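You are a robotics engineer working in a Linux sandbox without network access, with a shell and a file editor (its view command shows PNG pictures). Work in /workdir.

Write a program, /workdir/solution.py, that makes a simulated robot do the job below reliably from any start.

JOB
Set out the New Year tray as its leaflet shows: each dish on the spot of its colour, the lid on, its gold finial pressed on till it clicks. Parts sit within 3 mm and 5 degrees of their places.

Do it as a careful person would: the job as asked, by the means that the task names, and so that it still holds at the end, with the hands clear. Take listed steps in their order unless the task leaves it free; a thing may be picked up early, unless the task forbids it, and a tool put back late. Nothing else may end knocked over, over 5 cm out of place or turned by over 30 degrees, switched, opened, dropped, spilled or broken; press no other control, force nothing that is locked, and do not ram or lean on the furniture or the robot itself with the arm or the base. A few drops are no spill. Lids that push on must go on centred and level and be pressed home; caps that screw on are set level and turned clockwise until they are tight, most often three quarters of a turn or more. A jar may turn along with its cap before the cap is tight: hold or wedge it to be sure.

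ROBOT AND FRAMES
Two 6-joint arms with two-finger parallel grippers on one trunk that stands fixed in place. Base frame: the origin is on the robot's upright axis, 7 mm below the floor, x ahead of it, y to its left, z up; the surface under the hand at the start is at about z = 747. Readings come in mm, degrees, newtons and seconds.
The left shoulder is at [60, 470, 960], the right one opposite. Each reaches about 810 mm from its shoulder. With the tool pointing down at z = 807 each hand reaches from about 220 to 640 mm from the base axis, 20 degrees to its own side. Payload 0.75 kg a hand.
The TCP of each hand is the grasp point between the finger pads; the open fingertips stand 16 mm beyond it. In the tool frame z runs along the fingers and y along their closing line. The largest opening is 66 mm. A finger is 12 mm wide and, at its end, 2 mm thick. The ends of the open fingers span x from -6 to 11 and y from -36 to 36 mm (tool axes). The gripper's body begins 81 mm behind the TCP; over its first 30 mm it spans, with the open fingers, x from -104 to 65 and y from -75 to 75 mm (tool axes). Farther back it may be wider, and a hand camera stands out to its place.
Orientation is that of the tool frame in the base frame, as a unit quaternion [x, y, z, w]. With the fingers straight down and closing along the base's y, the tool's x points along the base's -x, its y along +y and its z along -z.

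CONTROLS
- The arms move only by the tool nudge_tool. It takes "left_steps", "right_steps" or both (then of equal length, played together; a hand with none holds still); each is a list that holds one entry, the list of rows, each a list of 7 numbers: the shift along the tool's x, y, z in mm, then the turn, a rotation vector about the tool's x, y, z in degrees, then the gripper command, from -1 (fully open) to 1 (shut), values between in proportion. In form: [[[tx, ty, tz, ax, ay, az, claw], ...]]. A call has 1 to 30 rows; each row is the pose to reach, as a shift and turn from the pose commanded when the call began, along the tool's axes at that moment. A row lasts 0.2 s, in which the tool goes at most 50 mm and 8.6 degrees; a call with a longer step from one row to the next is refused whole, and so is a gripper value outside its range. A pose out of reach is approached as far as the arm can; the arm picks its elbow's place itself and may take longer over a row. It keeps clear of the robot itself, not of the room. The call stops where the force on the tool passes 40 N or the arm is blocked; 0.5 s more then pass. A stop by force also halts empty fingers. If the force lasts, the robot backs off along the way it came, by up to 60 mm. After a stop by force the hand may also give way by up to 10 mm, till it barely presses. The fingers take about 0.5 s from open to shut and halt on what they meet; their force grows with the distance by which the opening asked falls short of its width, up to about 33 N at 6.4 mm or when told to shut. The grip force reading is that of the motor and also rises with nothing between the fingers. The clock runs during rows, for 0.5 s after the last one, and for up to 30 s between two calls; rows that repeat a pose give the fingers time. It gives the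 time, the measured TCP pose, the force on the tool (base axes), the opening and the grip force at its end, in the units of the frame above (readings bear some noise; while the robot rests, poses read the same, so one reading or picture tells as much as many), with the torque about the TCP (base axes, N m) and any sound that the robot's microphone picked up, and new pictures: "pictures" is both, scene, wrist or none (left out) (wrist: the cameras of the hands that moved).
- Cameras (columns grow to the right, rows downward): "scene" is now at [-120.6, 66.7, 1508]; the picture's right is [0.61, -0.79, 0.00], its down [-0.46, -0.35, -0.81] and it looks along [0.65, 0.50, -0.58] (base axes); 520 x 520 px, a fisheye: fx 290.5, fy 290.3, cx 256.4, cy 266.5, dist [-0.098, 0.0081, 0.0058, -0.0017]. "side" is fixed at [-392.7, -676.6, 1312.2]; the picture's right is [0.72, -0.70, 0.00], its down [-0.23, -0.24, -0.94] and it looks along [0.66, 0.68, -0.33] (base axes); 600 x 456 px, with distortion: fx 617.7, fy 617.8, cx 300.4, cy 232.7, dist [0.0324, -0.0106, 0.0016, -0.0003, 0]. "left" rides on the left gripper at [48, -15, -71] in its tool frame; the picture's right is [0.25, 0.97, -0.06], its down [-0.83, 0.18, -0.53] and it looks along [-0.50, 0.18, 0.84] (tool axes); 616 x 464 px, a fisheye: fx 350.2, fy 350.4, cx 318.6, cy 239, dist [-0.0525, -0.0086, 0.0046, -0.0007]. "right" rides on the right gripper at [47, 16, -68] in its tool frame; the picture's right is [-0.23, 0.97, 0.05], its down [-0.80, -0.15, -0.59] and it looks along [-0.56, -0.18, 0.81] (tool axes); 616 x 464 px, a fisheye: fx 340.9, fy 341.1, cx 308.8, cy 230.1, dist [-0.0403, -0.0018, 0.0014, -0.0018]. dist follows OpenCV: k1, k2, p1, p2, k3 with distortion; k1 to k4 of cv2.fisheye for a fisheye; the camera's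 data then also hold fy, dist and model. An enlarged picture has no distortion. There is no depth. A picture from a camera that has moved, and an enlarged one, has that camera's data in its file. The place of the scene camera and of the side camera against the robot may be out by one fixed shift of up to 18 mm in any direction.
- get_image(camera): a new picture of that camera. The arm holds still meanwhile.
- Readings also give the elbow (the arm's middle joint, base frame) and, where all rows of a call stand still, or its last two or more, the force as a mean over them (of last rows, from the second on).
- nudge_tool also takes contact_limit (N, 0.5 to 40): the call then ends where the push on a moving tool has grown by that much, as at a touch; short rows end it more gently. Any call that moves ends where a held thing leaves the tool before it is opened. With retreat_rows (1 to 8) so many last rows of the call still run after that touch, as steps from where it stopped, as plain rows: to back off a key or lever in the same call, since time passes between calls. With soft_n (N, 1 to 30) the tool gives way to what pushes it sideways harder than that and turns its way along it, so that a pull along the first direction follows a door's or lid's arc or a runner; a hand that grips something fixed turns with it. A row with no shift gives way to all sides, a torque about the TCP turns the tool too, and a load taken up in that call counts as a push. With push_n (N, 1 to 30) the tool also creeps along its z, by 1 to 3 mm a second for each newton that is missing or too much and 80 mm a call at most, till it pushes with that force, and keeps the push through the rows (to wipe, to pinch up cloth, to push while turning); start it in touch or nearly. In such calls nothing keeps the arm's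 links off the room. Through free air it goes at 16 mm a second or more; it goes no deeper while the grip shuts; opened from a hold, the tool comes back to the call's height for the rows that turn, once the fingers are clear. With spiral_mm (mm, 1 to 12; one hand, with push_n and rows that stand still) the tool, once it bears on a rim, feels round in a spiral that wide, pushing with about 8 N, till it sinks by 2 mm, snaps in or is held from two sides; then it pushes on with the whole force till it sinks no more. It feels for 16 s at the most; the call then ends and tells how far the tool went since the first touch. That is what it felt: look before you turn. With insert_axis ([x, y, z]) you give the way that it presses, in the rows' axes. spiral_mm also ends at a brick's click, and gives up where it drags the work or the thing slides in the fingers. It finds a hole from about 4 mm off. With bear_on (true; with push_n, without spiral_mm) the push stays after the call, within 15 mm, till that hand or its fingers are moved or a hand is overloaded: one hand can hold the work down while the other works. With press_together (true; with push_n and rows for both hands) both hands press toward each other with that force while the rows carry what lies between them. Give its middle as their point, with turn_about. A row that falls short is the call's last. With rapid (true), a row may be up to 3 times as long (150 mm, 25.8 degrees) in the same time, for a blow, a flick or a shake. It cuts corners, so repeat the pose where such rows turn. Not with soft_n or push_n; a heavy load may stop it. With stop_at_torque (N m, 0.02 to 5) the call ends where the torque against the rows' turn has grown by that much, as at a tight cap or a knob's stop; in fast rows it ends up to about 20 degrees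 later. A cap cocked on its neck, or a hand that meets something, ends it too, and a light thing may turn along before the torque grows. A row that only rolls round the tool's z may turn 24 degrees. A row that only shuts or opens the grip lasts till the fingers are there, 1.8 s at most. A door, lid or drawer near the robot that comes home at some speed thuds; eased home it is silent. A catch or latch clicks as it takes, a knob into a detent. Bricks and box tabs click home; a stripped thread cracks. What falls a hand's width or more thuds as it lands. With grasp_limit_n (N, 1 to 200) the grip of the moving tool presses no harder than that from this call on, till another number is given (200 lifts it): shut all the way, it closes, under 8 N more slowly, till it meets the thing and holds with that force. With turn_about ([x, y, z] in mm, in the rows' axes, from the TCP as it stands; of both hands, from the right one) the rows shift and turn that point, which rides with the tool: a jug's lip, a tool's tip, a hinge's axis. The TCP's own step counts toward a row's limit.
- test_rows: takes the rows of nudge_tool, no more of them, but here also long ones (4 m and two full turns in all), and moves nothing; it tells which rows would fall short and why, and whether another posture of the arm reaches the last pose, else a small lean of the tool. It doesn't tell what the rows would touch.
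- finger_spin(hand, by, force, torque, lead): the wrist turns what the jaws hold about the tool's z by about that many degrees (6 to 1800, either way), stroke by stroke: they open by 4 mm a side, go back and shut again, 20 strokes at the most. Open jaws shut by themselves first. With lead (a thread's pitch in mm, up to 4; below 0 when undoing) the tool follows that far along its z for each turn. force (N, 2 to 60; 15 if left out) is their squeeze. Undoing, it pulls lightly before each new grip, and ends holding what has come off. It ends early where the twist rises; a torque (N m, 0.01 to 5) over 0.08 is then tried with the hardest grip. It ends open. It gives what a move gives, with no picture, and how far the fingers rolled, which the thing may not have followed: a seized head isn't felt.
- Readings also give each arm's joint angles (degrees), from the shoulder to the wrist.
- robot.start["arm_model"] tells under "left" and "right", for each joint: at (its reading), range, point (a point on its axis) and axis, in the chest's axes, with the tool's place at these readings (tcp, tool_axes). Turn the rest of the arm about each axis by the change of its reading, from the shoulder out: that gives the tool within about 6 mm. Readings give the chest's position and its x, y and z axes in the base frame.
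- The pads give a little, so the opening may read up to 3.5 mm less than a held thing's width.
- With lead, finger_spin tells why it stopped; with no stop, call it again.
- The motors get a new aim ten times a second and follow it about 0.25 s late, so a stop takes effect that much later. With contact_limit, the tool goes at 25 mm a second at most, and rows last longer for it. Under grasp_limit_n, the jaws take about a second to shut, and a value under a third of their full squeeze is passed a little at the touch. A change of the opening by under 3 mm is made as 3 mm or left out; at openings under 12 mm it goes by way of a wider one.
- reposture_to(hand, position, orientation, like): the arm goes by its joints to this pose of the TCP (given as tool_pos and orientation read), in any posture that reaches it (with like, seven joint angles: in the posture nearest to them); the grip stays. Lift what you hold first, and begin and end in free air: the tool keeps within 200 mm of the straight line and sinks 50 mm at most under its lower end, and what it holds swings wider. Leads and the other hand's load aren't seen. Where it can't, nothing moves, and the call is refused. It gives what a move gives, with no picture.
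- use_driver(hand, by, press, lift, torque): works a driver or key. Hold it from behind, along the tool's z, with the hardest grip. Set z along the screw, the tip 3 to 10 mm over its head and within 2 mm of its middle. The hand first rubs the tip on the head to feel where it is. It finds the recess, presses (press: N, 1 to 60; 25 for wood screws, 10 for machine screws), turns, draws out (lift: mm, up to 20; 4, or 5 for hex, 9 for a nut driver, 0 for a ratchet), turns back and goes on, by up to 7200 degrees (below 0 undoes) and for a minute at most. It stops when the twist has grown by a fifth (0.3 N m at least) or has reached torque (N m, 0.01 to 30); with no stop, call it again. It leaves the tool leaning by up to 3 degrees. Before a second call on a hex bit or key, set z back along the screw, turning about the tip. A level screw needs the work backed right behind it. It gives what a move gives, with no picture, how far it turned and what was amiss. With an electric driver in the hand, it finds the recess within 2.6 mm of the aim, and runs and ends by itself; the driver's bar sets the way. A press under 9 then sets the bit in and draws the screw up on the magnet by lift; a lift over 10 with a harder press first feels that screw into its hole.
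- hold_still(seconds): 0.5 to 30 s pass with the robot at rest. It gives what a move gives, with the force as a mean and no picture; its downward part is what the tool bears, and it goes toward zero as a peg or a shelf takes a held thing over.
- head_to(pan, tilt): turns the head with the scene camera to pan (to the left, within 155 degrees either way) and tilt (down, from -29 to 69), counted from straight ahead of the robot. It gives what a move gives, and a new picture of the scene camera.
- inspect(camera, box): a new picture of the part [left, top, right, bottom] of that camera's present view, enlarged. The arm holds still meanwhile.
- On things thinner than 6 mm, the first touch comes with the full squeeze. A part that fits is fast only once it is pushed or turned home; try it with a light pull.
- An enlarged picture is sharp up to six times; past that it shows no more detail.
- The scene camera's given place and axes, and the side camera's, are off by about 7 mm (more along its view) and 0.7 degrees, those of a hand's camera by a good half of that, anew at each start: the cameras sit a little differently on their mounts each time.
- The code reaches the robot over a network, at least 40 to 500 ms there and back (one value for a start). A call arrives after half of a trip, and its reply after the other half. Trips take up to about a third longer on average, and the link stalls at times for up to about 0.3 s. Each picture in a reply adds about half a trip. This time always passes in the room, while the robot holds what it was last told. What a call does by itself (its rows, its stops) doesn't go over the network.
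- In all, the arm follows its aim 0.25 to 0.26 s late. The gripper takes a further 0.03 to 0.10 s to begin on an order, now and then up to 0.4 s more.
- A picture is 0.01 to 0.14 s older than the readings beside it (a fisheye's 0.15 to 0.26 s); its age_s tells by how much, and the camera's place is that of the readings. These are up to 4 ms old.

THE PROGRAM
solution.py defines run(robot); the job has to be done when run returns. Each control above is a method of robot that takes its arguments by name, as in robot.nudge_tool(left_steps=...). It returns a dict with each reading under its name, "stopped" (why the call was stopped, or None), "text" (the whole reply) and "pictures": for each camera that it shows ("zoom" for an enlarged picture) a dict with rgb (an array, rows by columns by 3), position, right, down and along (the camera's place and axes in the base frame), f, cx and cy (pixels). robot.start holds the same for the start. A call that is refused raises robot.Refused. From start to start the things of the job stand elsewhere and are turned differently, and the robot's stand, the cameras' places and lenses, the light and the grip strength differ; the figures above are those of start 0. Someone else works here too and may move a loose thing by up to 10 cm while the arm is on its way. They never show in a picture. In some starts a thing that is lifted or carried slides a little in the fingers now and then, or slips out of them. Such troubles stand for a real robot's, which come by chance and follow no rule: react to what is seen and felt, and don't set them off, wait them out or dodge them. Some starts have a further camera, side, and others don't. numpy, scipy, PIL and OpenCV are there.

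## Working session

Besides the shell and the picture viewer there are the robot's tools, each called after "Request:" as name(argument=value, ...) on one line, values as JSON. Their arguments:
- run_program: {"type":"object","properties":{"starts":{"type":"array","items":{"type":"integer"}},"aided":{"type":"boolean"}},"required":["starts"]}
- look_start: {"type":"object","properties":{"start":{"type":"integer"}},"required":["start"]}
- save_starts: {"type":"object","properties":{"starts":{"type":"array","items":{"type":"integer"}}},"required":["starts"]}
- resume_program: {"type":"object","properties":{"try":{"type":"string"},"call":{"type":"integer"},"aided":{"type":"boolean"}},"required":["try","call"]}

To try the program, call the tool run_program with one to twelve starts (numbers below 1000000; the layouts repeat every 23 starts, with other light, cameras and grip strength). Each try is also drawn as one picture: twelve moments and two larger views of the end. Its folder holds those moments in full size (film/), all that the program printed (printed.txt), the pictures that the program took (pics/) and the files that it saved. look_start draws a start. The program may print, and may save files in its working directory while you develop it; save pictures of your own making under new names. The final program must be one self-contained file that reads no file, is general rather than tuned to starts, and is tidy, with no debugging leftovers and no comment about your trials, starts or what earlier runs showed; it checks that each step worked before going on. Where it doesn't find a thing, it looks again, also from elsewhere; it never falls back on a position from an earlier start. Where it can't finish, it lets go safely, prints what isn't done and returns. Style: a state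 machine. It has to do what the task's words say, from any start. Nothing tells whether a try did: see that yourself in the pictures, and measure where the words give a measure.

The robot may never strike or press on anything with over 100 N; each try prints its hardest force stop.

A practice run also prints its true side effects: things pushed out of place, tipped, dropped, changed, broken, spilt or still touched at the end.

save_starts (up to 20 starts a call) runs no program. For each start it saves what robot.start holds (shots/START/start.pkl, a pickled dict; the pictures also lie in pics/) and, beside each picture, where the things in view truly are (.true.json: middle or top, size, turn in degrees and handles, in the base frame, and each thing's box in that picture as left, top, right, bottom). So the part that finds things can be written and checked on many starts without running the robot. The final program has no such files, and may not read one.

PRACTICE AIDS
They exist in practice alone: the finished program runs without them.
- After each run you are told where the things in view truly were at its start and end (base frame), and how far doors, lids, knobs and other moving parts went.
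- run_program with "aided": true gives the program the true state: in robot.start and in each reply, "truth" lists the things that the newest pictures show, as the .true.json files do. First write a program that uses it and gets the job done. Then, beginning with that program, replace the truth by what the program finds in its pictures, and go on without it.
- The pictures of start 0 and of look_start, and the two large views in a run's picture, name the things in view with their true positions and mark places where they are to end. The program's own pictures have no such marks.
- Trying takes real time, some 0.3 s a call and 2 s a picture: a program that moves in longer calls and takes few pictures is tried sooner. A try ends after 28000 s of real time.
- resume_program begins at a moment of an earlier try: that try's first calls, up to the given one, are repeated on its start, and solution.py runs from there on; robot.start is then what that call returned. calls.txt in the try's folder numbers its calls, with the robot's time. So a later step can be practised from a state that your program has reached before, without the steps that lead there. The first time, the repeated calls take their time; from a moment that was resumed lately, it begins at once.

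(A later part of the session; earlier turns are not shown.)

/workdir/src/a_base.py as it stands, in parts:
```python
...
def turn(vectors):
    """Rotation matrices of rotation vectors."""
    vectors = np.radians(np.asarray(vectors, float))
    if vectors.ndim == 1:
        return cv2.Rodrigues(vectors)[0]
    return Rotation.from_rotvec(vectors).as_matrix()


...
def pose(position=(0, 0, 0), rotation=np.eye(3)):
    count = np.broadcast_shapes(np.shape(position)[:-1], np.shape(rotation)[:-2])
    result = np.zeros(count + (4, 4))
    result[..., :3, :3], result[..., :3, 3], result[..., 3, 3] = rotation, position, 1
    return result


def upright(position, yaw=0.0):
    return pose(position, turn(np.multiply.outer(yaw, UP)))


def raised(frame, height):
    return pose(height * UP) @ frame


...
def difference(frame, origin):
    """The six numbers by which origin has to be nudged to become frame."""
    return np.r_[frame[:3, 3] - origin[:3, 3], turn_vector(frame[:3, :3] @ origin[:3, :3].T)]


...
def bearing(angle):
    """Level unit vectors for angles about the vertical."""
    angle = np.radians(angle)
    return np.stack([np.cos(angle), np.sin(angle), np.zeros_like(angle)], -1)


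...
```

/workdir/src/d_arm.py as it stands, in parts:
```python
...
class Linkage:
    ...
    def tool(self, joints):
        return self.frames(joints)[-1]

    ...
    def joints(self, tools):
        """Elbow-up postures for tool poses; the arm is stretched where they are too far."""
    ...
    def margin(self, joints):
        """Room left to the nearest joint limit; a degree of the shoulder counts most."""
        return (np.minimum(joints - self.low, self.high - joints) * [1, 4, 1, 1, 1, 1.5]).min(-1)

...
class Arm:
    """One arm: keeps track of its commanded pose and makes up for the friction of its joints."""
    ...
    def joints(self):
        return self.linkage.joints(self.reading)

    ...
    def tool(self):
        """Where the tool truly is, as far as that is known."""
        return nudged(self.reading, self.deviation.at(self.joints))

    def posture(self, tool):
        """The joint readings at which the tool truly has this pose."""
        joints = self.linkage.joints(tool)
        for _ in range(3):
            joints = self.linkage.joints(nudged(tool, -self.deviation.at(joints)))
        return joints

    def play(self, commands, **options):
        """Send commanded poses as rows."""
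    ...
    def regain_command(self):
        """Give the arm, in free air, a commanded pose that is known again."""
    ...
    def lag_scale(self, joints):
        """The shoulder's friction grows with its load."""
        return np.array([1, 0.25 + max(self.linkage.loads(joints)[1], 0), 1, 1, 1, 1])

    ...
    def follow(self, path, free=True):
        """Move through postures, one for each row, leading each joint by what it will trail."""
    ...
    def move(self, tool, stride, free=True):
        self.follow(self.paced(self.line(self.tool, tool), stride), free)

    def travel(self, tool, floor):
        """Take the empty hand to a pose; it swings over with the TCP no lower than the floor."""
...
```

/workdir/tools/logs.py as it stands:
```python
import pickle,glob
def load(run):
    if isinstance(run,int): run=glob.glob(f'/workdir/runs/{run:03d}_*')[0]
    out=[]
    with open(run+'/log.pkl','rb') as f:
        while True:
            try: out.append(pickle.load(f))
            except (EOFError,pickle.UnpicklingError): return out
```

```bash
cd /workdir && cat tools/ed.py tools/ev.sh tools/fl.py tools/show.py; python tools/fl.py runs/015_start10 60 80; grep -n "settle\|OFF\|MOVE\|held" runs/015_start10/printed.txt | tail -30
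```

```text
def sub(f,a,b):
    s=open('/workdir/src/'+f).read();assert s.count(a)==1,(f,a,s.count(a));open('/workdir/src/'+f,'w').write(s.replace(a,b))
def between(f,a,b,new):
    s=open('/workdir/src/'+f).read();i=s.index(a);j=s.index(b,i);open('/workdir/src/'+f,'w').write(s[:i]+new+s[j:])
#!/bin/sh
for d in /workdir/runs/$1*; do echo "== $(basename $d) moves $(grep -c MOVE $d/printed.txt)"; grep -E "Setback|nudge_tool|reposture|Done|Not done|Cannot|Error|REFUSED" $d/printed.txt | grep -v -E "heard: snap|^Done" | cut -c1-${2:-130} | head -${3:-14}; done
exec(open('/workdir/tools/dev.py').read())
L=load(sys.argv[1]);a,b=map(int,sys.argv[2:4])
for i,(n,k,r) in enumerate(L):
    if n=='mark' and k['tag']=='follow' and a<=k['n']<=b:
        q0,c0=k['before'];print(k['n'],k['rows'],'want',k['goal']-q0,'miss',k['joints']-k['goal'],'lag',k['command']-k['joints'],'F',L[i-1][2][k['side']+'_force'])
exec(open('/workdir/tools/dev.py').read())
show(glob.glob('/workdir/runs/'+sys.argv[1])[0],list(map(int,sys.argv[2:])))
60 6 want [-0.04  2.24  0.97 -0.28 -3.19 -0.4 ] miss [ 0.05  0.36 -0.27 -0.07  0.03 -0.21] lag [-0.01 -0.75  0.13 -0.1  -0.16 -0.01] F [1.3, 0.0, 0.2]
61 4 want [-0.05 -0.36  0.27  0.07 -0.03  0.21] miss [-0.01 -0.57  0.73 -0.06 -0.04  0.21] lag [ 0.06  0.05 -0.82 -0.09 -0.07 -0.03] F [-2.3, 1.6, 0.9]
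62 4 want [ 0.01  0.57 -0.73  0.06  0.04 -0.21] miss [-0.03 -0.52  0.85 -0.02 -0.47  0.17] lag [ 0.08  0.16 -0.95 -0.13  0.3   0.  ] F [0.1, -0.3, 0.1]
63 4 want [ 0.03  0.52 -0.85  0.02  0.47 -0.17] miss [-0.01 -0.43  0.97  0.21 -0.39  0.11] lag [ 0.06  0.15 -1.07 -0.35  0.18  0.05] F [-0.3, -0.9, 0.3]
64 4 want [ 0.01  0.43 -0.97 -0.21  0.39 -0.11] miss [ 0.16 -0.16  0.31 -0.18 -0.01  0.26] lag [-0.11 -0.11 -0.4   0.02 -0.25 -0.11] F [-0.1, 0.0, 0.4]
66 4 want [-0.17  0.18 -0.42  0.17  0.14 -0.35] miss [-0.01  0.14  0.05 -0.12 -0.07  0.22] lag [ 0.06 -0.38 -0.15 -0.04 -0.2  -0.07] F [0.2, 0.6, 1.0]
68 4 want [-0.37  0.48 -1.17  1.24  1.17 -1.01] miss [ 0.05 -0.25  0.89 -0.11 -0.79 -0.18] lag [ 0.   -0.08 -0.98 -0.05  0.51  0.32] F [0.7, -0.8, 0.4]
69 4 want [-0.05  0.25 -0.89  0.11  0.79  0.18] miss [ 0.19 -0.43  0.78 -0.15 -0.62 -0.01] lag [-0.15 -0.   -0.94 -0.01  0.34  0.16] F [0.1, -0.3, 0.7]
70 4 want [-0.19  0.43 -0.78  0.15  0.62  0.01] miss [ 0.04 -0.8   1.55  0.09 -1.08 -0.11] lag [ 0.01  0.4  -1.76 -0.26  0.78  0.26] F [-0.2, 0.3, 0.3]
71 4 want [-0.04  0.8  -1.55 -0.09  1.08  0.11] miss [-0.19 -0.07  0.26  0.18 -0.17 -0.31] lag [ 0.24 -0.28 -0.6  -0.35 -0.18  0.47] F [-0.2, 0.0, 0.6]
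72 4 want [ 0.19  0.07 -0.26 -0.18  0.17  0.31] miss [ 0.4  -0.2   0.32 -0.23 -0.26  0.24] lag [-0.35 -0.17 -0.69  0.07 -0.09 -0.08] F [-0.8, 0.6, 0.2]
74 4 want [ 0.11 -0.47  1.02 -1.18 -1.25  1.  ] miss [-0.01 -0.26  0.23 -0.2  -0.23  0.02] lag [ 0.06 -0.08 -0.62  0.01 -0.13  0.14] F [0.4, 0.6, -0.1]
75 4 want [ 0.01  0.26 -0.23  0.2   0.23 -0.02] miss [-0.13 -0.23  0.23 -0.01 -0.44 -0.17] lag [ 0.18 -0.04 -0.62 -0.18  0.08  0.34] F [0.6, -0.7, 1.2]
76 4 want [ 0.13  0.23 -0.23  0.01  0.44  0.17] miss [-0.23 -0.15  0.9   0.05 -1.08 -0.23] lag [ 0.28 -0.07 -1.29 -0.21  0.74  0.4 ] F [-0.4, 1.2, -0.1]
77 4 want [ 0.23  0.15 -0.9  -0.05  1.08  0.23] miss [-0.29  0.42 -0.31  0.22 -0.25 -0.32] lag [ 0.34 -0.81 -0.08 -0.36 -0.08  0.5 ] F [-0.5, -0.6, 0.9]
78 4 want [ 0.29 -0.42  0.31 -0.22  0.25  0.32] miss [-0.28 -0.09  0.12  0.11 -0.5  -0.2 ] lag [ 0.32 -0.49 -0.51 -0.22  0.22  0.38] F [0.6, -0.4, 0.1]
80 6 want [-0.01  1.74 -1.11  0.7   0.7  -0.51] miss [ 0.11  0.06 -0.29 -0.13  0.33  0.23] lag [ 0.18 -0.65 -0.51  0.25 -0.18 -0.44] F [-4.4, 1.9, 0.9]
4:  MOVE cup by right from [566.6 -79.1 752.0] to [390.0 80.0 752.0] placing False lean 25 site [-28.6 1.9 27.0]
8:     #26 settle 1 calls left 1.3 [0.1 -1.2 -1.9 -0.2 0.2 0.1]
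10:     #32 settle 4 calls left 0.3 [0.2 -0.1 0.3 0.1 -0.1 0.2]
12:     #35 held m0.74 n135 change [-1.3 -0.2 0.3 -0.4 -0.9 -1.1] gap 2.9
14:     #38 held m0.60 n134 change [-0.2 -0.1 -0.0 -0.1 -0.4 0.1] gap 2.9
16:     #38 OFF [-4.8 -2.1 45.4 -0.6 0.7 1.5]
18:     #39 settle 1 calls left 1.1 [0.9 -0.2 -0.2 -0.1 -0.1 -0.3]
19:     #40 held m0.63 n140 change [0.5 -0.2 0.4 0.3 1.2 0.1] gap 2.9
20:     #40 OFF [1.2 -1.2 37.9 -1.2 -0.4 -0.4]
21:     #42 held m0.70 n137 change [-0.4 -0.0 0.1 -0.3 -0.6 -0.1] gap 2.9
22:     #42 OFF [0.1 1.5 1.2 0.6 0.3 0.5]
27:  MOVE cup by left from [389.3 81.2 752.0] to [560.8 184.5 760.3] placing True lean 0 site [-27.6 7.4 25.3]
32:     #51 settle 1 calls left 1.2 [0.6 -1.0 -0.0 -0.1 -0.3 -0.0]
35:     #56 held m0.78 n137 change [-0.5 0.4 -0.0 0.3 0.3 -0.7] gap 2.6
37:     #59 held m0.80 n137 change [0.1 0.1 -0.2 0.3 0.1 0.1] gap 2.6
39:     #59 OFF [-0.0 1.6 37.2 0.2 -0.1 -0.4]
41:     #64 settle 5 calls left 1.5 [-0.5 1.4 -0.0 -0.1 0.2 -0.0]
42:     #65 held m0.80 n137 change [0.1 0.1 -0.1 0.0 0.1 0.0] gap 2.6
44:     #65 OFF [-0.7 1.4 10.4 -0.1 0.2 -0.1]
45:     #66 settle 1 calls left 0.8 [-0.6 -0.2 -1.6 -0.0 0.2 -0.2]
46:     #67 held m0.82 n136 change [0.4 0.2 -0.4 0.0 1.2 0.1] gap 2.6
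48:     #67 OFF [-1.2 -1.0 9.8 -1.3 0.2 -0.2]
49:     #72 settle 5 calls left 3.0 [1.3 2.8 0.3 -0.3 0.0 0.2]
50:     #73 held m0.78 n136 change [-0.4 -0.1 -0.1 -0.5 -1.5 -0.3] gap 2.6
52:     #73 OFF [1.3 3.8 11.3 1.3 0.0 0.5]
53:     #78 settle 5 calls left 2.8 [0.0 -2.6 0.3 -0.2 -0.5 -0.1]
54:     #79 held m0.83 n136 change [0.3 0.1 0.0 0.4 1.0 0.1] gap 2.6
56:     #79 OFF [0.4 -3.4 11.5 -1.2 -0.8 -0.3]
57:     #81 held m0.78 n135 change [-0.2 -0.0 -0.1 -0.3 -1.0 -0.2] gap 2.6
59:     #81 OFF [0.4 1.5 0.7 1.0 0.2 0.0]
```

```bash
cd /workdir && ls exp runs; cat exp/runup.py; cat tools/dev.py; for s in 0 17 19; do echo == $s; grep -n "settle\|OFF\|MOVE" runs/015_start$s/printed.txt | tail -14; done
```

```text
exp:
base.py
collect.py
collect2.py
dish.py
fing.py
phys.py
phys2.py
phys3.py
runup.py
stair.py
tray.py

runs:
003_start0
004_start0
005_start0
006_start12
006_start16
006_start19
006_start2
006_start6
007_start19
008_start19
009_start0
010_start0
011_start0
012_start100
012_start102
012_start104
012_start107
012_start109
012_start110
012_start113
012_start118
013_start3
014_start3
015_start0
015_start10
015_start17
015_start19
015_start5
015_start8
def run(robot):
    a=Arm(robot,'left');a.regain_command();g=np.random.default_rng(1);R={}
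    for i in range(14):
        while True:
            T=upright([447+g.uniform(-70,90),362+g.uniform(-70,70),812],g.uniform(-120,120))@pose(rotation=turn([0,180+g.choice([0,13,-13,25,-25]),0]))
            if a.linkage.margin(a.linkage.joints(T))>20: break
        a.travel(raised(T,25),880);q=a.posture(T)
        def rec(n): e=difference(a.reading@pose([0,0,30]),T@pose([0,0,30]));R.setdefault(n,[]).append(e)
        a.move(T,8);rec('move')
        J=a.linkage.jacobian(q);down=q-a.posture(raised(T,10));s=np.sign(down[0])
        for name,size,prof in(('sharp1',1,(1,1,0)),('sharp2',1,(1,1,.5,0)),('small',.6,(1,1,0)),('eased',1.5,(1,1,.6,.25,.07,0))):
            ru=size*np.array([.6*s,.8,1,-1.3*s,-1.8,1.2])
            for k in range(2): a.follow([q-ru*p for p in prof]);rec(name+str(k))
        T=raised(T,-10);a.move(T,3);rec('then down')
    for n,e in R.items():
        e=np.array(e);print(n,'level',np.sort(norm(e[:,:2],axis=1))[[3,7,11,13]].round(1),'z',e[:,2].mean().round(1),e[:,2].std().round(1),'rot',e[:,3:].std(0).round(2))
    print(a.lags.round(2))
"""dev: loads the sources into this namespace + drawing helpers"""
import sys,glob,time,pickle; sys.path[:0]=['/workdir/tools']
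from logs import load; from mont import mont; from truth import things
for _f in sorted(glob.glob('/workdir/src/[a-y]_*.py')): exec(compile(open(_f).read(),_f,'exec'))
np.set_printoptions(precision=2,suppress=True,linewidth=200)
KIND={'candy cup':('cup',''),'green pea dish':('dish','yellow'),'peanut roll dish':('dish','green'),'roast peanut dish':('dish','white'),'sesame ball dish':('dish','blue'),'window lid':('lid',''),'lid finial':('finial',''),'new year tray':('tray','')}
def true_scale(s): return [t for t in things(s) if t['name']=='new year tray'][0]['size'][0]/216
def true_parts(T,S):
    return [Part(KIND[t['name']][0],upright(np.array(t['centre'])-UP*S*SHAPES[KIND[t['name']][0]].height/2,t['yaw']),S,KIND[t['name']][1]) for t in T if t['name'] in KIND]
def draw(v,groups=(),others=(),k=1,edges=False):
    im=np.clip(v.rgb[...,::-1],0,255).astype(np.uint8);im[v.open==0]=im[v.open==0]//2+np.uint8([60,0,60])
    im=cv2.resize(im,None,fx=k,fy=k,interpolation=cv2.INTER_CUBIC)
    if edges:
        P=v.edges[0].T[np.unique(v.edges[1])]
        for u in (P+.5)*k: cv2.circle(im,(int(u[0]),int(u[1])),0,(255,255,0),-1)
    for g in groups:
        o=v.outline(g,[p for p in others if p not in g])
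        if not len(o): continue
        c,s=v.credits((inv(v.camera)@g[0].frame)[None],o,1.)
        for u,cc,ss in zip((v.pixels(moved(g[0].frame,o[:,:3]))+.5)*k,c[0],s[0]):
            if ss: cv2.circle(im,(int(u[0]),int(u[1])),1,(0,255,0) if cc>.5 else (255,0,255),-1)
    return im
def tagged(L,tag): return [(L[i][1],list(L[i+1][2]['pictures'].values())[0]) for i in range(len(L)) if L[i][0]=='mark' and L[i][1]['tag']==tag]
def true_view(run):
    s=int(run.split('start')[1]);L=load(run);P=[p for _,p in tagged(L,'tile')];v=joined(P,camera_of(P[0]));tray=find_tray(v)
    TS=true_scale(s);TP=true_parts(things(s),TS);tr=[p for p in TP if p.kind=='tray'][0]
    rel=inv(tray.frame)@v.camera;rel[:3,3]*=TS/tray.scale;k=round((yaw_of(tray.frame)-yaw_of(tr.frame))/45);tray=replace(tray,frame=tr.frame@upright([0,0,0],45*k),scale=TS);v.camera=tray.frame@rel
    return s,L,v,tray,TP,k
def fits(run):
    """yield (mark, view, parts, others) for every hand-camera fit in a run"""
    L=load(run) if isinstance(run,str) else run;pic=None;state=None
    for n,k,r in L:
        if n=='get_image': pic=r
        if n!='mark': continue
        if k['tag']=='state': state=k
        if k['tag']=='look': look=k;cache={}
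        if k['tag']=='fit':
            def view(k=k,look=look,pic=pic,cache=cache):
                if not cache:
                    v=cache['v']=hand_view(pic['pictures'][look['side']],look['mount'])
                    for p in finger_pieces(look['gap']): v.blank(p)
                cache['v'].camera=k['camera'];return cache['v']
            yield dict(k,state=state['name'],look=look,truth=pic.get('truth'),fit=Fit(*k['fit'])),view,[Part(*p) for p in k['parts']],[Part(*p) for p in k['others']]
def show(run,calls,out='/tmp/a.png',w=690,cols=2,edges=False):
    ims={}
    for k,view,parts,others in fits(run):
        if k['n'] in calls:
            v=view();shift(parts,k['fit'].frame);im=draw(v,[parts],others,edges=edges)
            if k['n'] in ims: base=draw(v,edges=edges);m=(im!=base).any(2);ims[k['n']][m]=im[m]
            else: ims[k['n']]=im;cv2.putText(im,'%d %s'%(k['n'],k['state']),(5,20),0,.7,(0,255,255),2)
    mont(list(ims.values()),out,cols,w)
== 0
4:  MOVE cup by left from [486.3 39.0 752.4] to [466.3 330.0 760.8] placing True lean 13 site [-29.0 -1.1 26.6]
8:     #26 settle 1 calls left 1.0 [-0.7 -0.7 -0.1 0.0 0.1 -0.2]
15:     #34 OFF [0.2 -1.0 38.5 0.3 -0.5 -0.2]
17:     #36 settle 2 calls left 0.7 [0.5 -0.1 0.8 0.0 -0.3 0.0]
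20:     #37 OFF [1.0 -0.1 11.7 0.0 -0.3 0.0]
21:     #42 settle 5 calls left 1.9 [-1.4 -1.3 -0.5 -0.0 -0.2 -0.1]
24:     #43 OFF [-1.1 -1.3 10.3 0.0 -0.1 -0.1]
25:     #45 settle 2 calls left 0.8 [-0.0 -1.0 -0.9 0.3 0.1 0.1]
28:     #46 OFF [0.2 -0.6 9.8 0.4 0.1 0.1]
31:     #48 OFF [0.6 1.6 -0.7 -0.1 0.0 0.2]
== 17
4:  MOVE cup by left from [468.4 -0.3 755.2] to [501.3 241.3 763.3] placing True lean 13 site [8.2 26.7 25.4]
8:     #28 settle 2 calls left 0.9 [0.4 -0.7 -0.0 -0.3 0.0 0.1]
15:     #36 OFF [0.0 -0.8 37.3 -0.8 -0.6 -0.1]
17:     #37 settle 1 calls left 0.6 [0.5 -0.1 0.3 0.1 -0.1 -0.0]
20:     #38 OFF [0.7 -0.8 11.2 -0.4 -0.4 -0.0]
21:     #43 settle 5 calls left 0.8 [-0.3 0.5 -2.2 -0.1 -0.1 0.0]
24:     #44 OFF [-0.3 -0.2 9.1 -0.5 -0.4 0.2]
27:     #46 OFF [-0.3 -0.4 1.9 -0.5 -0.2 0.2]
== 19
20:     #40 OFF [-0.6 1.2 36.0 0.3 -0.1 0.2]
22:     #42 OFF [0.9 0.7 2.8 0.3 -0.0 0.1]
26:  MOVE cup by left from [384.8 51.3 751.0] to [561.0 161.9 759.1] placing True lean 0 site [-19.6 19.6 24.2]
30:     #55 settle 5 calls left 0.7 [-0.6 0.2 -0.3 -0.0 -0.0 0.1]
37:     #63 OFF [-1.7 -0.3 34.4 -0.4 0.1 -0.1]
39:     #68 settle 5 calls left 1.0 [-0.2 -0.8 -0.9 -0.2 -0.1 -0.1]
42:     #69 OFF [-0.3 -1.8 10.0 -1.1 0.2 -0.3]
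43:     #74 settle 5 calls left 1.6 [-0.5 -1.6 0.9 -0.1 -0.2 0.1]
46:     #75 OFF [-0.7 -2.2 12.2 -0.0 0.1 -0.1]
47:     #76 settle 1 calls left 0.7 [-0.4 0.6 -1.5 0.1 -0.2 -0.0]
50:     #77 OFF [0.5 1.3 8.8 1.3 -0.7 0.3]
51:     #79 settle 2 calls left 0.9 [0.1 -0.5 2.2 -0.0 -0.2 0.0]
54:     #80 OFF [-1.3 -2.0 12.6 -1.9 0.7 -0.3]
57:     #82 OFF [1.1 0.9 0.8 1.8 -0.8 0.3]
```

```bash
cd /workdir && cat exp/stair.py; for r in 009_start0 010_start0 011_start0 014_start3; do echo == $r; head -c 3500 runs/$r/printed.txt; done
```

```text
DOWN=np.diag([-1.,1,-1])
def run(robot):
    L,R=Arm(robot,'left'),Arm(robot,'right')
    for a in(L,R):
        a.regain_command(); a.park=np.array([0,0,70,0,110.,0]); a.follow(a.swing(a.park))
    a=L;a.follow(a.swing(a.posture(pose([510,250,900],DOWN))));q=a.linkage.joints(a.command);u=np.array([1,1,1,1,-1,1.])
    def go(d,n=1):
        nonlocal q
        a.play([a.linkage.tool(q+d*(k+1)/n) for k in range(n)]);q=q+d
    go(u*1,3)
    for k in range(3): go(0*u)
    for k in range(24): go(u*.04)
    for k in range(30): go(-u*np.array([.04,.1,.06,.04,.04,.04]))
    for d in(-.3,-.3,-.3,-1,-1,-3,3,1,1,.3,.3,.3):
        go(u*d)
        for k in range(2): go(0*u)
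    for k in range(8):
        go(-u*3,2);go(u*3.02,6 if k<4 else 20)
== 009_start0
down read [371.  156.9 800.4] gap 24.4 grip 0.1 F [ 0.  -0.7  0.7] t 23.4
want [370.86 156.42 801.57]
shut read [371.2 157.2 800.1] gap 2.3 grip 32.7 F [ 0.5  -0.64  4.27] t 26.5
{'name': 'roast peanut dish', 'centre': [369.0, 133.0, 777.0], 'size': [67.0, 74.0, 36.0], 'yaw': 5.0, 'tilt': 0, 'foot_top_z': [759.0, 795.0]}
up read [369.8 159.2 848.2] gap 2.0 grip 33.2 F [-0.7  0.2 -3.1] t 29.8
{'name': 'roast peanut dish', 'centre': [365.0, 135.0, 824.0], 'size': [67.0, 74.0, 36.0], 'yaw': 4.0, 'tilt': 3, 'foot_top_z': [804.0, 844.0]}
{'name': 'roast peanut dish', 'centre': [527.0, 299.0, 807.0], 'size': [67.0, 74.0, 36.0], 'yaw': -30.0, 'tilt': 0, 'foot_top_z': [789.0, 825.0]}
{'name': 'roast peanut dish', 'centre': [527.0, 299.0, 807.0], 'size': [67.0, 74.0, 36.0], 'yaw': -30.0, 'tilt': 0, 'foot_top_z': [789.0, 825.0]}
{'name': 'roast peanut dish', 'centre': [527.0, 299.0, 807.0], 'size': [67.0, 74.0, 36.0], 'yaw': -30.0, 'tilt': 0, 'foot_top_z': [789.0, 825.0]}
placed read [542.8 319.  809.7] gap 2.0 grip 32.8 F [ 0.5 -0.4  0.8] t 45.5
want [543.43 320.15 809.94] [527.12 299.29 767.37] -30.00000000000001
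{'name': 'roast peanut dish', 'centre': [527.0, 299.0, 786.0], 'size': [67.0, 74.0, 36.0], 'yaw': -30.0, 'tilt': 0, 'foot_top_z': [768.0, 804.0]}
open read [542.8 319.9 808.7] gap 8.2 grip 0.0 F [-0.47  0.21  0.71] t 47.9
{'name': 'roast peanut dish', 'centre': [527.0, 300.0, 785.0], 'size': [67.0, 74.0, 36.0], 'yaw': -30.0, 'tilt': 0, 'foot_top_z': [768.0, 803.0]}
down read [504.5 131.3 798.5] gap 24.1 grip 0.0 F [ 1.5 -0.6  0.7] t 63.2
want [504.6  131.14 799.57]
shut read [504.1 131.7 797.1] gap 2.0 grip 33.1 F [ 2.83 -2.    8.61] t 66.2
{'name': 'sesame ball dish', 'centre': [470.0, 142.0, 778.0], 'size': [67.0, 74.0, 36.0], 'yaw': -40.0, 'tilt': 2, 'foot_top_z': [759.0, 797.0]}
up read [505.  131.6 858.9] gap 2.0 grip 32.6 F [ 0.5 -0.1 -3. ] t 69.5
{'name': 'sesame ball dish', 'centre': [471.0, 142.0, 839.0], 'size': [67.0, 74.0, 36.0], 'yaw': -40.0, 'tilt': 1, 'foot_top_z': [821.0, 858.0]}
{'name': 'sesame ball dish', 'centre': [533.0, 353.0, 808.0], 'size': [67.0, 74.0, 36.0], 'yaw': 15.0, 'tilt': 0, 'foot_top_z': [790.0, 826.0]}
{'name': 'sesame ball dish', 'centre': [534.0, 353.0, 809.0], 'size': [67.0, 74.0, 36.0], 'yaw': 15.0, 'tilt': 0, 'foot_top_z': [791.0, 827.0]}
{'name': 'sesame ball dish', 'centre': [537.0, 350.0, 810.0], 'size': [67.0, 74.0, 36.0], 'yaw': 15.0, 'tilt': 1, 'foot_top_z': [791.0, 828.0]}
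placed read [558.9 373.  808.3] gap 2.0 grip 33.0 F [ 2.1 -0.9  0.8] t 85.6
want [560.83 373.01 807.94] [534.06 351.97 767.37] 14.999999999999996
{'name': 'sesame ball dish', 'centre': [533.0, 352.0, 787.0], 'size': [67.0, 74.0, 36.0], 'yaw': 15.0, 'tilt': 1, 'foot_top_z': [768.0, 805.0]}
open read [558.3 373.7 807.5] gap 8.2 grip 0.1 F [ 0.83 -0.36  1.11] t 87.6
{'name': 'sesame ball dish', 'centre': [533.0, 352.0, 785.0], 'size': [67.0, 74.0, 36.0], 'yaw': 15.0, 'tilt': 0, 'foot_top_z': [768.0, 803.0]}
down read [560.3 192.7 802. ] gap 24.1 grip 0.2 F [-2.2  0.   1.1] t 104.1
want [562.   192.05 803.57]
shut read [560.5 192.5 801.4] gap 2.0 grip 33.0 F [-1.18  0.47  3.15] t 107.2
{'name': 'peanut roll dish', 'centre': [569.0, 172.0, 777.0], 'size': [67.0, 74.0, 36.0], 'yaw': -152.0, 'tilt': 0, 'foot_top_z': [759.0, 795.0]}
up read [562.6 192.1 865.3] gap 2.0 grip 32.7 F [ 0.2  0.  -2.3] t 110.4
{'name': 'peanut roll dish', 'centre': [571.0, 171.0, 841.0], 'size': [67.0, 74.0, 36.0], 'yaw': -152.0, 'tilt': 0, 'foot_top_== 010_start0
down read [411.7 629.4 824. ] gap 30.0 grip 0.1 F [-1.4  0.  15.5] t 22.4
want [411.5  628.   823.14]
shut read [412.1 629.6 824.2] gap 11.6 grip 33.0 F [-1.73 -0.59 10.99] t 25.4
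{'name': 'window lid', 'centre': [409.0, 629.0, 789.0], 'size': [226.0, 226.0, 60.0], 'yaw': 156.0, 'tilt': 0, 'foot_top_z': [759.0, 819.0]}
lift read [410.3 628.8 824.7] gap 11.6 grip 32.6 F [-1.93 -0.54 -2.17] t 28.5
{'name': 'window lid', 'centre': [407.0, 628.0, 789.0], 'size': [226.0, 226.0, 60.0], 'yaw': 156.0, 'tilt': 0, 'foot_top_z': [759.0, 819.0]}
lift read [409.3 628.4 826.3] gap 11.6 grip 33.5 F [-1.17 -0.64 -2.79] t 32.1
{'name': 'window lid', 'centre': [406.0, 628.0, 791.0], 'size': [226.0, 226.0, 60.0], 'yaw': 156.0, 'tilt': 1, 'foot_top_z': [759.0, 823.0]}
lift read [410.2 629.1 838.4] gap 11.6 grip 33.3 F [ 0.98  0.6  -3.72] t 36.2
{'name': 'window lid', 'centre': [407.0, 629.0, 803.0], 'size': [226.0, 226.0, 60.0], 'yaw': 156.0, 'tilt': 1, 'foot_top_z': [771.0, 834.0]}
lift read [412.8 628.8 863.6] gap 11.6 grip 32.8 F [ 1.21  0.72 -3.64] t 40.6
{'name': 'window lid', 'centre': [410.0, 628.0, 828.0], 'size': [226.0, 226.0, 60.0], 'yaw': 155.0, 'tilt': 0, 'foot_top_z': [797.0, 858.0]}
up read [411.6 628.8 892.3] gap 11.6 grip 33.6 F [ 0.6  0.6 -4.4] t 43.1
{'name': 'window lid', 'centre': [410.0, 628.0, 857.0], 'size': [226.0, 226.0, 60.0], 'yaw': 155.0, 'tilt': 0, 'foot_top_z': [826.0, 887.0]}
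{'name': 'window lid', 'centre': [463.0, 335.0, 835.0], 'size': [226.0, 226.0, 60.0], 'yaw': 155.0, 'tilt': 2, 'foot_top_z': [800.0, 870.0]}
{'name': 'window lid', 'centre': [468.0, 334.0, 834.0], 'size': [226.0, 226.0, 60.0], 'yaw': 155.0, 'tilt': 2, 'foot_top_z': [798.0, 869.0]}
{'name': 'window lid', 'centre': [467.0, 335.0, 833.0], 'size': [226.0, 226.0, 60.0], 'yaw': 155.0, 'tilt': 2, 'foot_top_z': [797.0, 868.0]}
placed read [473.4 334.9 832.4] gap 11.6 grip 33.4 F [ 0.  -0.2  0.8] t 60.0
want [469.5  334.   831.51] [467.   334.   767.37] 0.0
{'name': 'window lid', 'centre': [468.0, 335.0, 798.0], 'size': [226.0, 226.0, 60.0], 'yaw': 156.0, 'tilt': 0, 'foot_top_z': [768.0, 829.0]}
open read [473.4 335.6 831.6] gap 29.7 grip 0.0 F [-0.18 -0.1   2.24] t 62.1
{'name': 'window lid', 'centre': [468.0, 335.0, 797.0], 'size': [226.0, 226.0, 60.0], 'yaw': 156.0, 'tilt': 0, 'foot_top_z': [768.0, 827.0]}
down read [304.7 354.5 793.2] gap 49.8 grip 0.0 F [-0.4 -1.   1. ] t 76.7
want [303.   355.   792.34]
shut read [304.4 354.8 792.7] gap 29.7 grip 32.7 F [-0.42  0.54  4.97] t 79.9
{'name': 'lid finial', 'centre': [299.0, 356.0, 774.0], 'size': [31.0, 31.0, 30.0], 'yaw': 112.0, 'tilt': 0, 'foot_top_z': [759.0, 790.0]}
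lift read [303.2 355.7 798. ] gap 29.7 grip 32.7 F [ 1.74 -0.56 -1.93] t 83.0
{'name': 'lid finial', 'centre': [298.0, 357.0, 780.0], 'size': [31.0, 31.0, 30.0], 'yaw': 112.0, 'tilt': 0, 'foot_top_z': [765.0, 795.0]}
lift read [305.9 354.2 804.4] gap 29.7 grip 32.9 F [ 0.05  0.09 -1.88] t 86.1
{'name': 'lid finial', 'centre': [301.0, 355.0, 786.0], 'size': [31.0, 31.0, 30.0], 'yaw': 111.0, 'tilt': 0, 'foot_top_z': [771.0, 801.0]}
lift read [304.2 355.  812.4] gap 29.7 grip 33.2 F [ 2.09 -0.97 -1.8 ] t 89.8
{'name': 'lid finial', 'centre': [299.0, 356.0, 794.0], 'size': [31.0, 31.0, 30.0], 'yaw': 111.0, 'tilt': 0, 'foot_top_z': [779.0, 809.0]}
lift read [304.8 354.7 832.9] gap 29.7 grip 32.9 F [-0.17  0.06 -2.54] t 93.9
{'name': 'lid finial', 'centre': [299.0, 354.0, 814.0], 'size': [31.0, 31.0, 30.0], 'yaw': 111.0, 'tilt': 0, 'foot_top_z': [799== 011_start0
0 read [470.3 331.1 845.6] gap 29.7 F [ 1.05  2.67 14.63] t 132.9
[([466.0, 332.0, 797.0], [768.0, 827.0]), ([465.0, 332.0, 830.0], [815.0, 845.0])]
1 read [470.9 330.8 845.6] gap 29.7 F [-1.02  4.52 19.4 ] t 134.7
[([466.0, 332.0, 797.0], [768.0, 827.0]), ([466.0, 332.0, 830.0], [814.0, 845.0])]
   [3 nudge_tool] heard: snap
2 read [471.6 330.3 844.7] gap 29.7 F [-3.27  4.43 23.18] t 136.5
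[([466.0, 331.0, 797.0], [768.0, 827.0]), ([466.0, 331.0, 829.0], [814.0, 844.0])]
3 read [472.1 329.9 844.6] gap 29.7 F [-5.24  4.49 29.59] t 138.3
[([467.0, 331.0, 797.0], [768.0, 827.0]), ([467.0, 331.0, 829.0], [814.0, 844.0])]
4 read [473.2 329.  844.5] gap 29.7 F [-7.53  5.73 36.48] t 140.0
[([468.0, 330.0, 797.0], [768.0, 827.0]), ([468.0, 330.0, 829.0], [814.0, 844.0])]
== 014_start3
move level [0.3 0.5 0.9 1.5] z 0.1 0.5 rot [0.11 0.14 0.18]
sharp10 level [0.4 0.5 0.9 1.3] z 0.1 0.4 rot [0.15 0.1  0.14]
sharp11 level [0.5 0.7 0.9 1.6] z -0.1 0.6 rot [0.18 0.13 0.29]
sharp20 level [0.4 0.6 1.3 1.5] z 0.1 0.6 rot [0.12 0.1  0.19]
sharp21 level [0.5 0.8 1.1 1.8] z -0.1 0.5 rot [0.15 0.16 0.21]
small0 level [0.4 0.9 1.2 1.7] z -0.1 0.5 rot [0.13 0.07 0.19]
small1 level [0.4 0.7 1.5 2.1] z -0.5 0.8 rot [0.19 0.11 0.2 ]
eased0 level [0.4 0.5 0.8 1.3] z 0.1 0.5 rot [0.21 0.11 0.21]
eased1 level [0.5 0.7 1.1 1.3] z 0.0 0.4 rot [0.16 0.1  0.26]
then down level [0.6 0.8 1.4 1.9] z -0.3 0.6 rot [0.16 0.13 0.24]
[[-0.12 -1.6  -0.6  -0.18 -0.16 -0.16]
 [ 0.16 -0.27 -0.07  0.19  0.15  0.24]]
```

```bash
cd /workdir && cat > exp/runup2.py <<'EOF'
def run(robot):
    a=Arm(robot,'left');a.regain_command();g=np.random.default_rng(1);R={}
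    for i in range(12):
        while True:
            r=g.uniform(500,590);an=g.uniform(-40,-10)
            T=upright(a.linkage.shoulder*[1,1,0]+r*bearing(an)+[0,0,822],g.uniform(-120,120))@pose(rotation=turn([0,180+g.choice([0,13,-13,25,-25]),0]))
            if a.linkage.margin(a.linkage.joints(T))>14: break
        a.travel(raised(T,25),880);q=a.posture(T)
        def rec(n): e=difference(a.reading@pose([0,0,30]),T@pose([0,0,30]));R.setdefault(n,[]).append(e)
        a.move(T,8);rec('move')
        down=q-a.posture(raised(T,10));s=np.sign(down[0])
        print(round(r),q.round(),down.round(2))
        for name,size,prof in(('eased',1.5,(.5,1,1,.6,.25,.07,0)),('slow',1.,(.4,.8,1,.9,.7,.5,.33,.2,.1,.03,0)),):
            ru=size*np.array([.6*s,.8,1,-1.3*s,-1.8,1.2])
            for k in range(3): a.follow([q-ru*p for p in prof]);rec(name+str(k))
        for k in range(2):
            a.move(raised(T,12),5);a.move(T,4);rec('updown%d'%k)
        c=q+a.lags.mean(0)*a.lag_scale(q);band=(a.lags[1]-a.lags[0])/2*a.lag_scale(q)
        for k in range(3):
            amp=np.repeat(np.geomspace(3,.5,14)*(-1)**np.arange(14),2)
            a.play([a.linkage.tool(c+band*x) for x in amp]+[a.linkage.tool(c)]);rec('degauss%d'%k)
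            c=c+(q-a.joints)*.9
        T=raised(T,-5);a.move(T,3);rec('then down')
    for n,e in R.items():
        e=np.array(e);print(n,'level',np.sort(norm(e[:,:2],axis=1))[[2,6,9,11]].round(1),'z',e[:,2].mean().round(1),e[:,2].std().round(1),'rot',e[:,3:].std(0).round(2))
    print(a.lags.round(2))
EOF
cat src/a_base.py src/b_shapes.py src/d_arm.py exp/runup2.py > solution.py
```

```text
(no output)
```

Request:
run_program(starts=[3,0], aided=true)

```text
start 3: the program crashed; ended at 31 s after 14 calls; force stops 0; side effects: none; picture: runs/016_start3/film.png
truly, at the start (base frame, mm): new year tray middle [447.0, 362.0, 756.0], turned -84.0 degrees; candy cup middle [423.0, 116.0, 762.0], turned 12.0 degrees; peanut roll dish middle [546.0, 171.0, 762.0], turned 150.0 degrees; roast peanut dish middle [296.0, -22.0, 762.0], turned -79.0 degrees; sesame ball dish middle [541.0, 81.0, 762.0], turned 111.0 degrees; green pea dish middle [559.0, -19.0, 762.0], turned 15.0 degrees; peanut roll dish middle [260.0, 336.0, 762.0], turned -16.0 degrees; roast peanut dish middle [311.0, 99.0, 762.0], turned 69.0 degrees; sesame ball dish middle [280.0, 231.0, 762.0], turned -23.0 degrees; green pea dish middle [453.0, 3.0, 762.0], turned 76.0 degrees; window lid middle [365.0, 686.0, 773.0], turned -61.0 degrees; lid finial middle [244.0, 445.0, 759.0], turned -94.0 degrees; new year tray board middle [418.0, 333.0, 739.0], turned -85.0 degrees
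truly, at the end (base frame, mm): new year tray middle [447.0, 362.0, 756.0], turned -84.0 degrees; candy cup middle [423.0, 116.0, 762.0], turned 12.0 degrees; peanut roll dish middle [546.0, 171.0, 762.0], turned 150.0 degrees; roast peanut dish middle [296.0, -22.0, 762.0], turned -79.0 degrees; sesame ball dish middle [541.0, 81.0, 762.0], turned 111.0 degrees; green pea dish middle [559.0, -19.0, 762.0], turned 15.0 degrees; peanut roll dish middle [260.0, 336.0, 762.0], turned -16.0 degrees; roast peanut dish middle [311.0, 99.0, 762.0], turned 69.0 degrees; sesame ball dish middle [280.0, 231.0, 762.0], turned -23.0 degrees; green pea dish middle [453.0, 3.0, 762.0], turned 76.0 degrees; window lid middle [365.0, 686.0, 773.0], turned -61.0 degrees; lid finial middle [244.0, 445.0, 759.0], turned -94.0 degrees; new year tray leaflet middle [726.0, 425.0, 866.0], turned -75.0 degrees; new year tray board middle [418.0, 333.0, 739.0], turned -85.0 degrees
546 [ -3.  57.  58. -28.  65.  94.] [ 0.    0.9   0.36 -0.26 -1.11  0.64]
Traceback (most recent call last):
  File "solution.py", line 703, in run
    a.play([a.linkage.tool(c+band*x) for x in amp]+[a.linkage.tool(c)]);rec('degauss%d'%k)
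    ~~~~~~^^^^^^^^^^^^^^^^^^^^^^^^^^^^^^^^^^^^^^^^^^^^^^^^^^^^^^^^^^^^^
  File "solution.py", line 562, in play
    self.note(self.robot.nudge_tool(**{self.side + "_steps": [rows]}, **options))
              ~~~~~~~~~~~~~~~~~~~~~^^^^^^^^^^^^^^^^^^^^^^^^^^^^^^^^^^^^^^^^^^^^^
Refused: row 3 steps farther than a row can; nothing moved

start 0: the program crashed; ended at 33 s after 14 calls; force stops 0; side effects: none; picture: runs/016_start0/film.png
truly, at the start (base frame, mm): new year tray middle [467.0, 334.0, 771.0], turned -75.0 degrees; candy cup middle [489.0, 45.0, 777.0], turned -113.0 degrees; peanut roll dish middle [563.0, 41.0, 777.0], turned 85.0 degrees; roast peanut dish middle [383.0, -66.0, 777.0], turned 148.0 degrees; sesame ball dish middle [634.0, -42.0, 777.0], turned 157.0 degrees; green pea dish middle [487.0, -76.0, 777.0], turned -132.0 degrees; peanut roll dish middle [570.0, 170.0, 777.0], turned -151.0 degrees; roast peanut dish middle [369.0, 130.0, 777.0], turned 4.0 degrees; sesame ball dish middle [472.0, 141.0, 777.0], turned -40.0 degrees; green pea dish middle [386.0, 27.0, 777.0], turned -107.0 degrees; window lid middle [409.0, 628.0, 789.0], turned 156.0 degrees; lid finial middle [299.0, 355.0, 774.0], turned 112.0 degrees; new year tray board middle [451.0, 288.0, 753.0], turned -84.0 degrees; new year tray leaflet middle [741.0, 406.0, 880.0], turned -81.0 degrees
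truly, at the end (base frame, mm): new year tray middle [467.0, 334.0, 771.0], turned -75.0 degrees; candy cup middle [489.0, 45.0, 777.0], turned -113.0 degrees; peanut roll dish middle [563.0, 41.0, 777.0], turned 85.0 degrees; roast peanut dish middle [383.0, -66.0, 777.0], turned 148.0 degrees; sesame ball dish middle [634.0, -42.0, 777.0], turned 157.0 degrees; green pea dish middle [487.0, -76.0, 777.0], turned -132.0 degrees; peanut roll dish middle [570.0, 170.0, 777.0], turned -151.0 degrees; roast peanut dish middle [369.0, 130.0, 777.0], turned 4.0 degrees; sesame ball dish middle [472.0, 141.0, 777.0], turned -40.0 degrees; green pea dish middle [386.0, 27.0, 777.0], turned -107.0 degrees; window lid middle [409.0, 628.0, 789.0], turned 156.0 degrees; lid finial middle [299.0, 355.0, 774.0], turned 112.0 degrees; new year tray leaflet middle [741.0, 406.0, 880.0], turned -81.0 degrees; new year tray board middle [451.0, 288.0, 753.0], turned -84.0 degrees
546 [ -3.  57.  58. -28.  65.  95.] [ 0.    0.9   0.36 -0.26 -1.11  0.64]
Traceback (most recent call last):
  File "solution.py", line 703, in run
    a.play([a.linkage.tool(c+band*x) for x in amp]+[a.linkage.tool(c)]);rec('degauss%d'%k)
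    ~~~~~~^^^^^^^^^^^^^^^^^^^^^^^^^^^^^^^^^^^^^^^^^^^^^^^^^^^^^^^^^^^^^
  File "solution.py", line 562, in play
    self.note(self.robot.nudge_tool(**{self.side + "_steps": [rows]}, **options))
              ~~~~~~~~~~~~~~~~~~~~~^^^^^^^^^^^^^^^^^^^^^^^^^^^^^^^^^^^^^^^^^^^^^
Refused: row 3 steps farther than a row can; nothing moved
```

```bash
cd /workdir && sed -i 's/np.geomspace(3,.5,14)/np.geomspace(1.8,.7,14)/' exp/runup2.py && cat src/a_base.py src/b_shapes.py src/d_arm.py exp/runup2.py > solution.py
```

```text
(no output)
```

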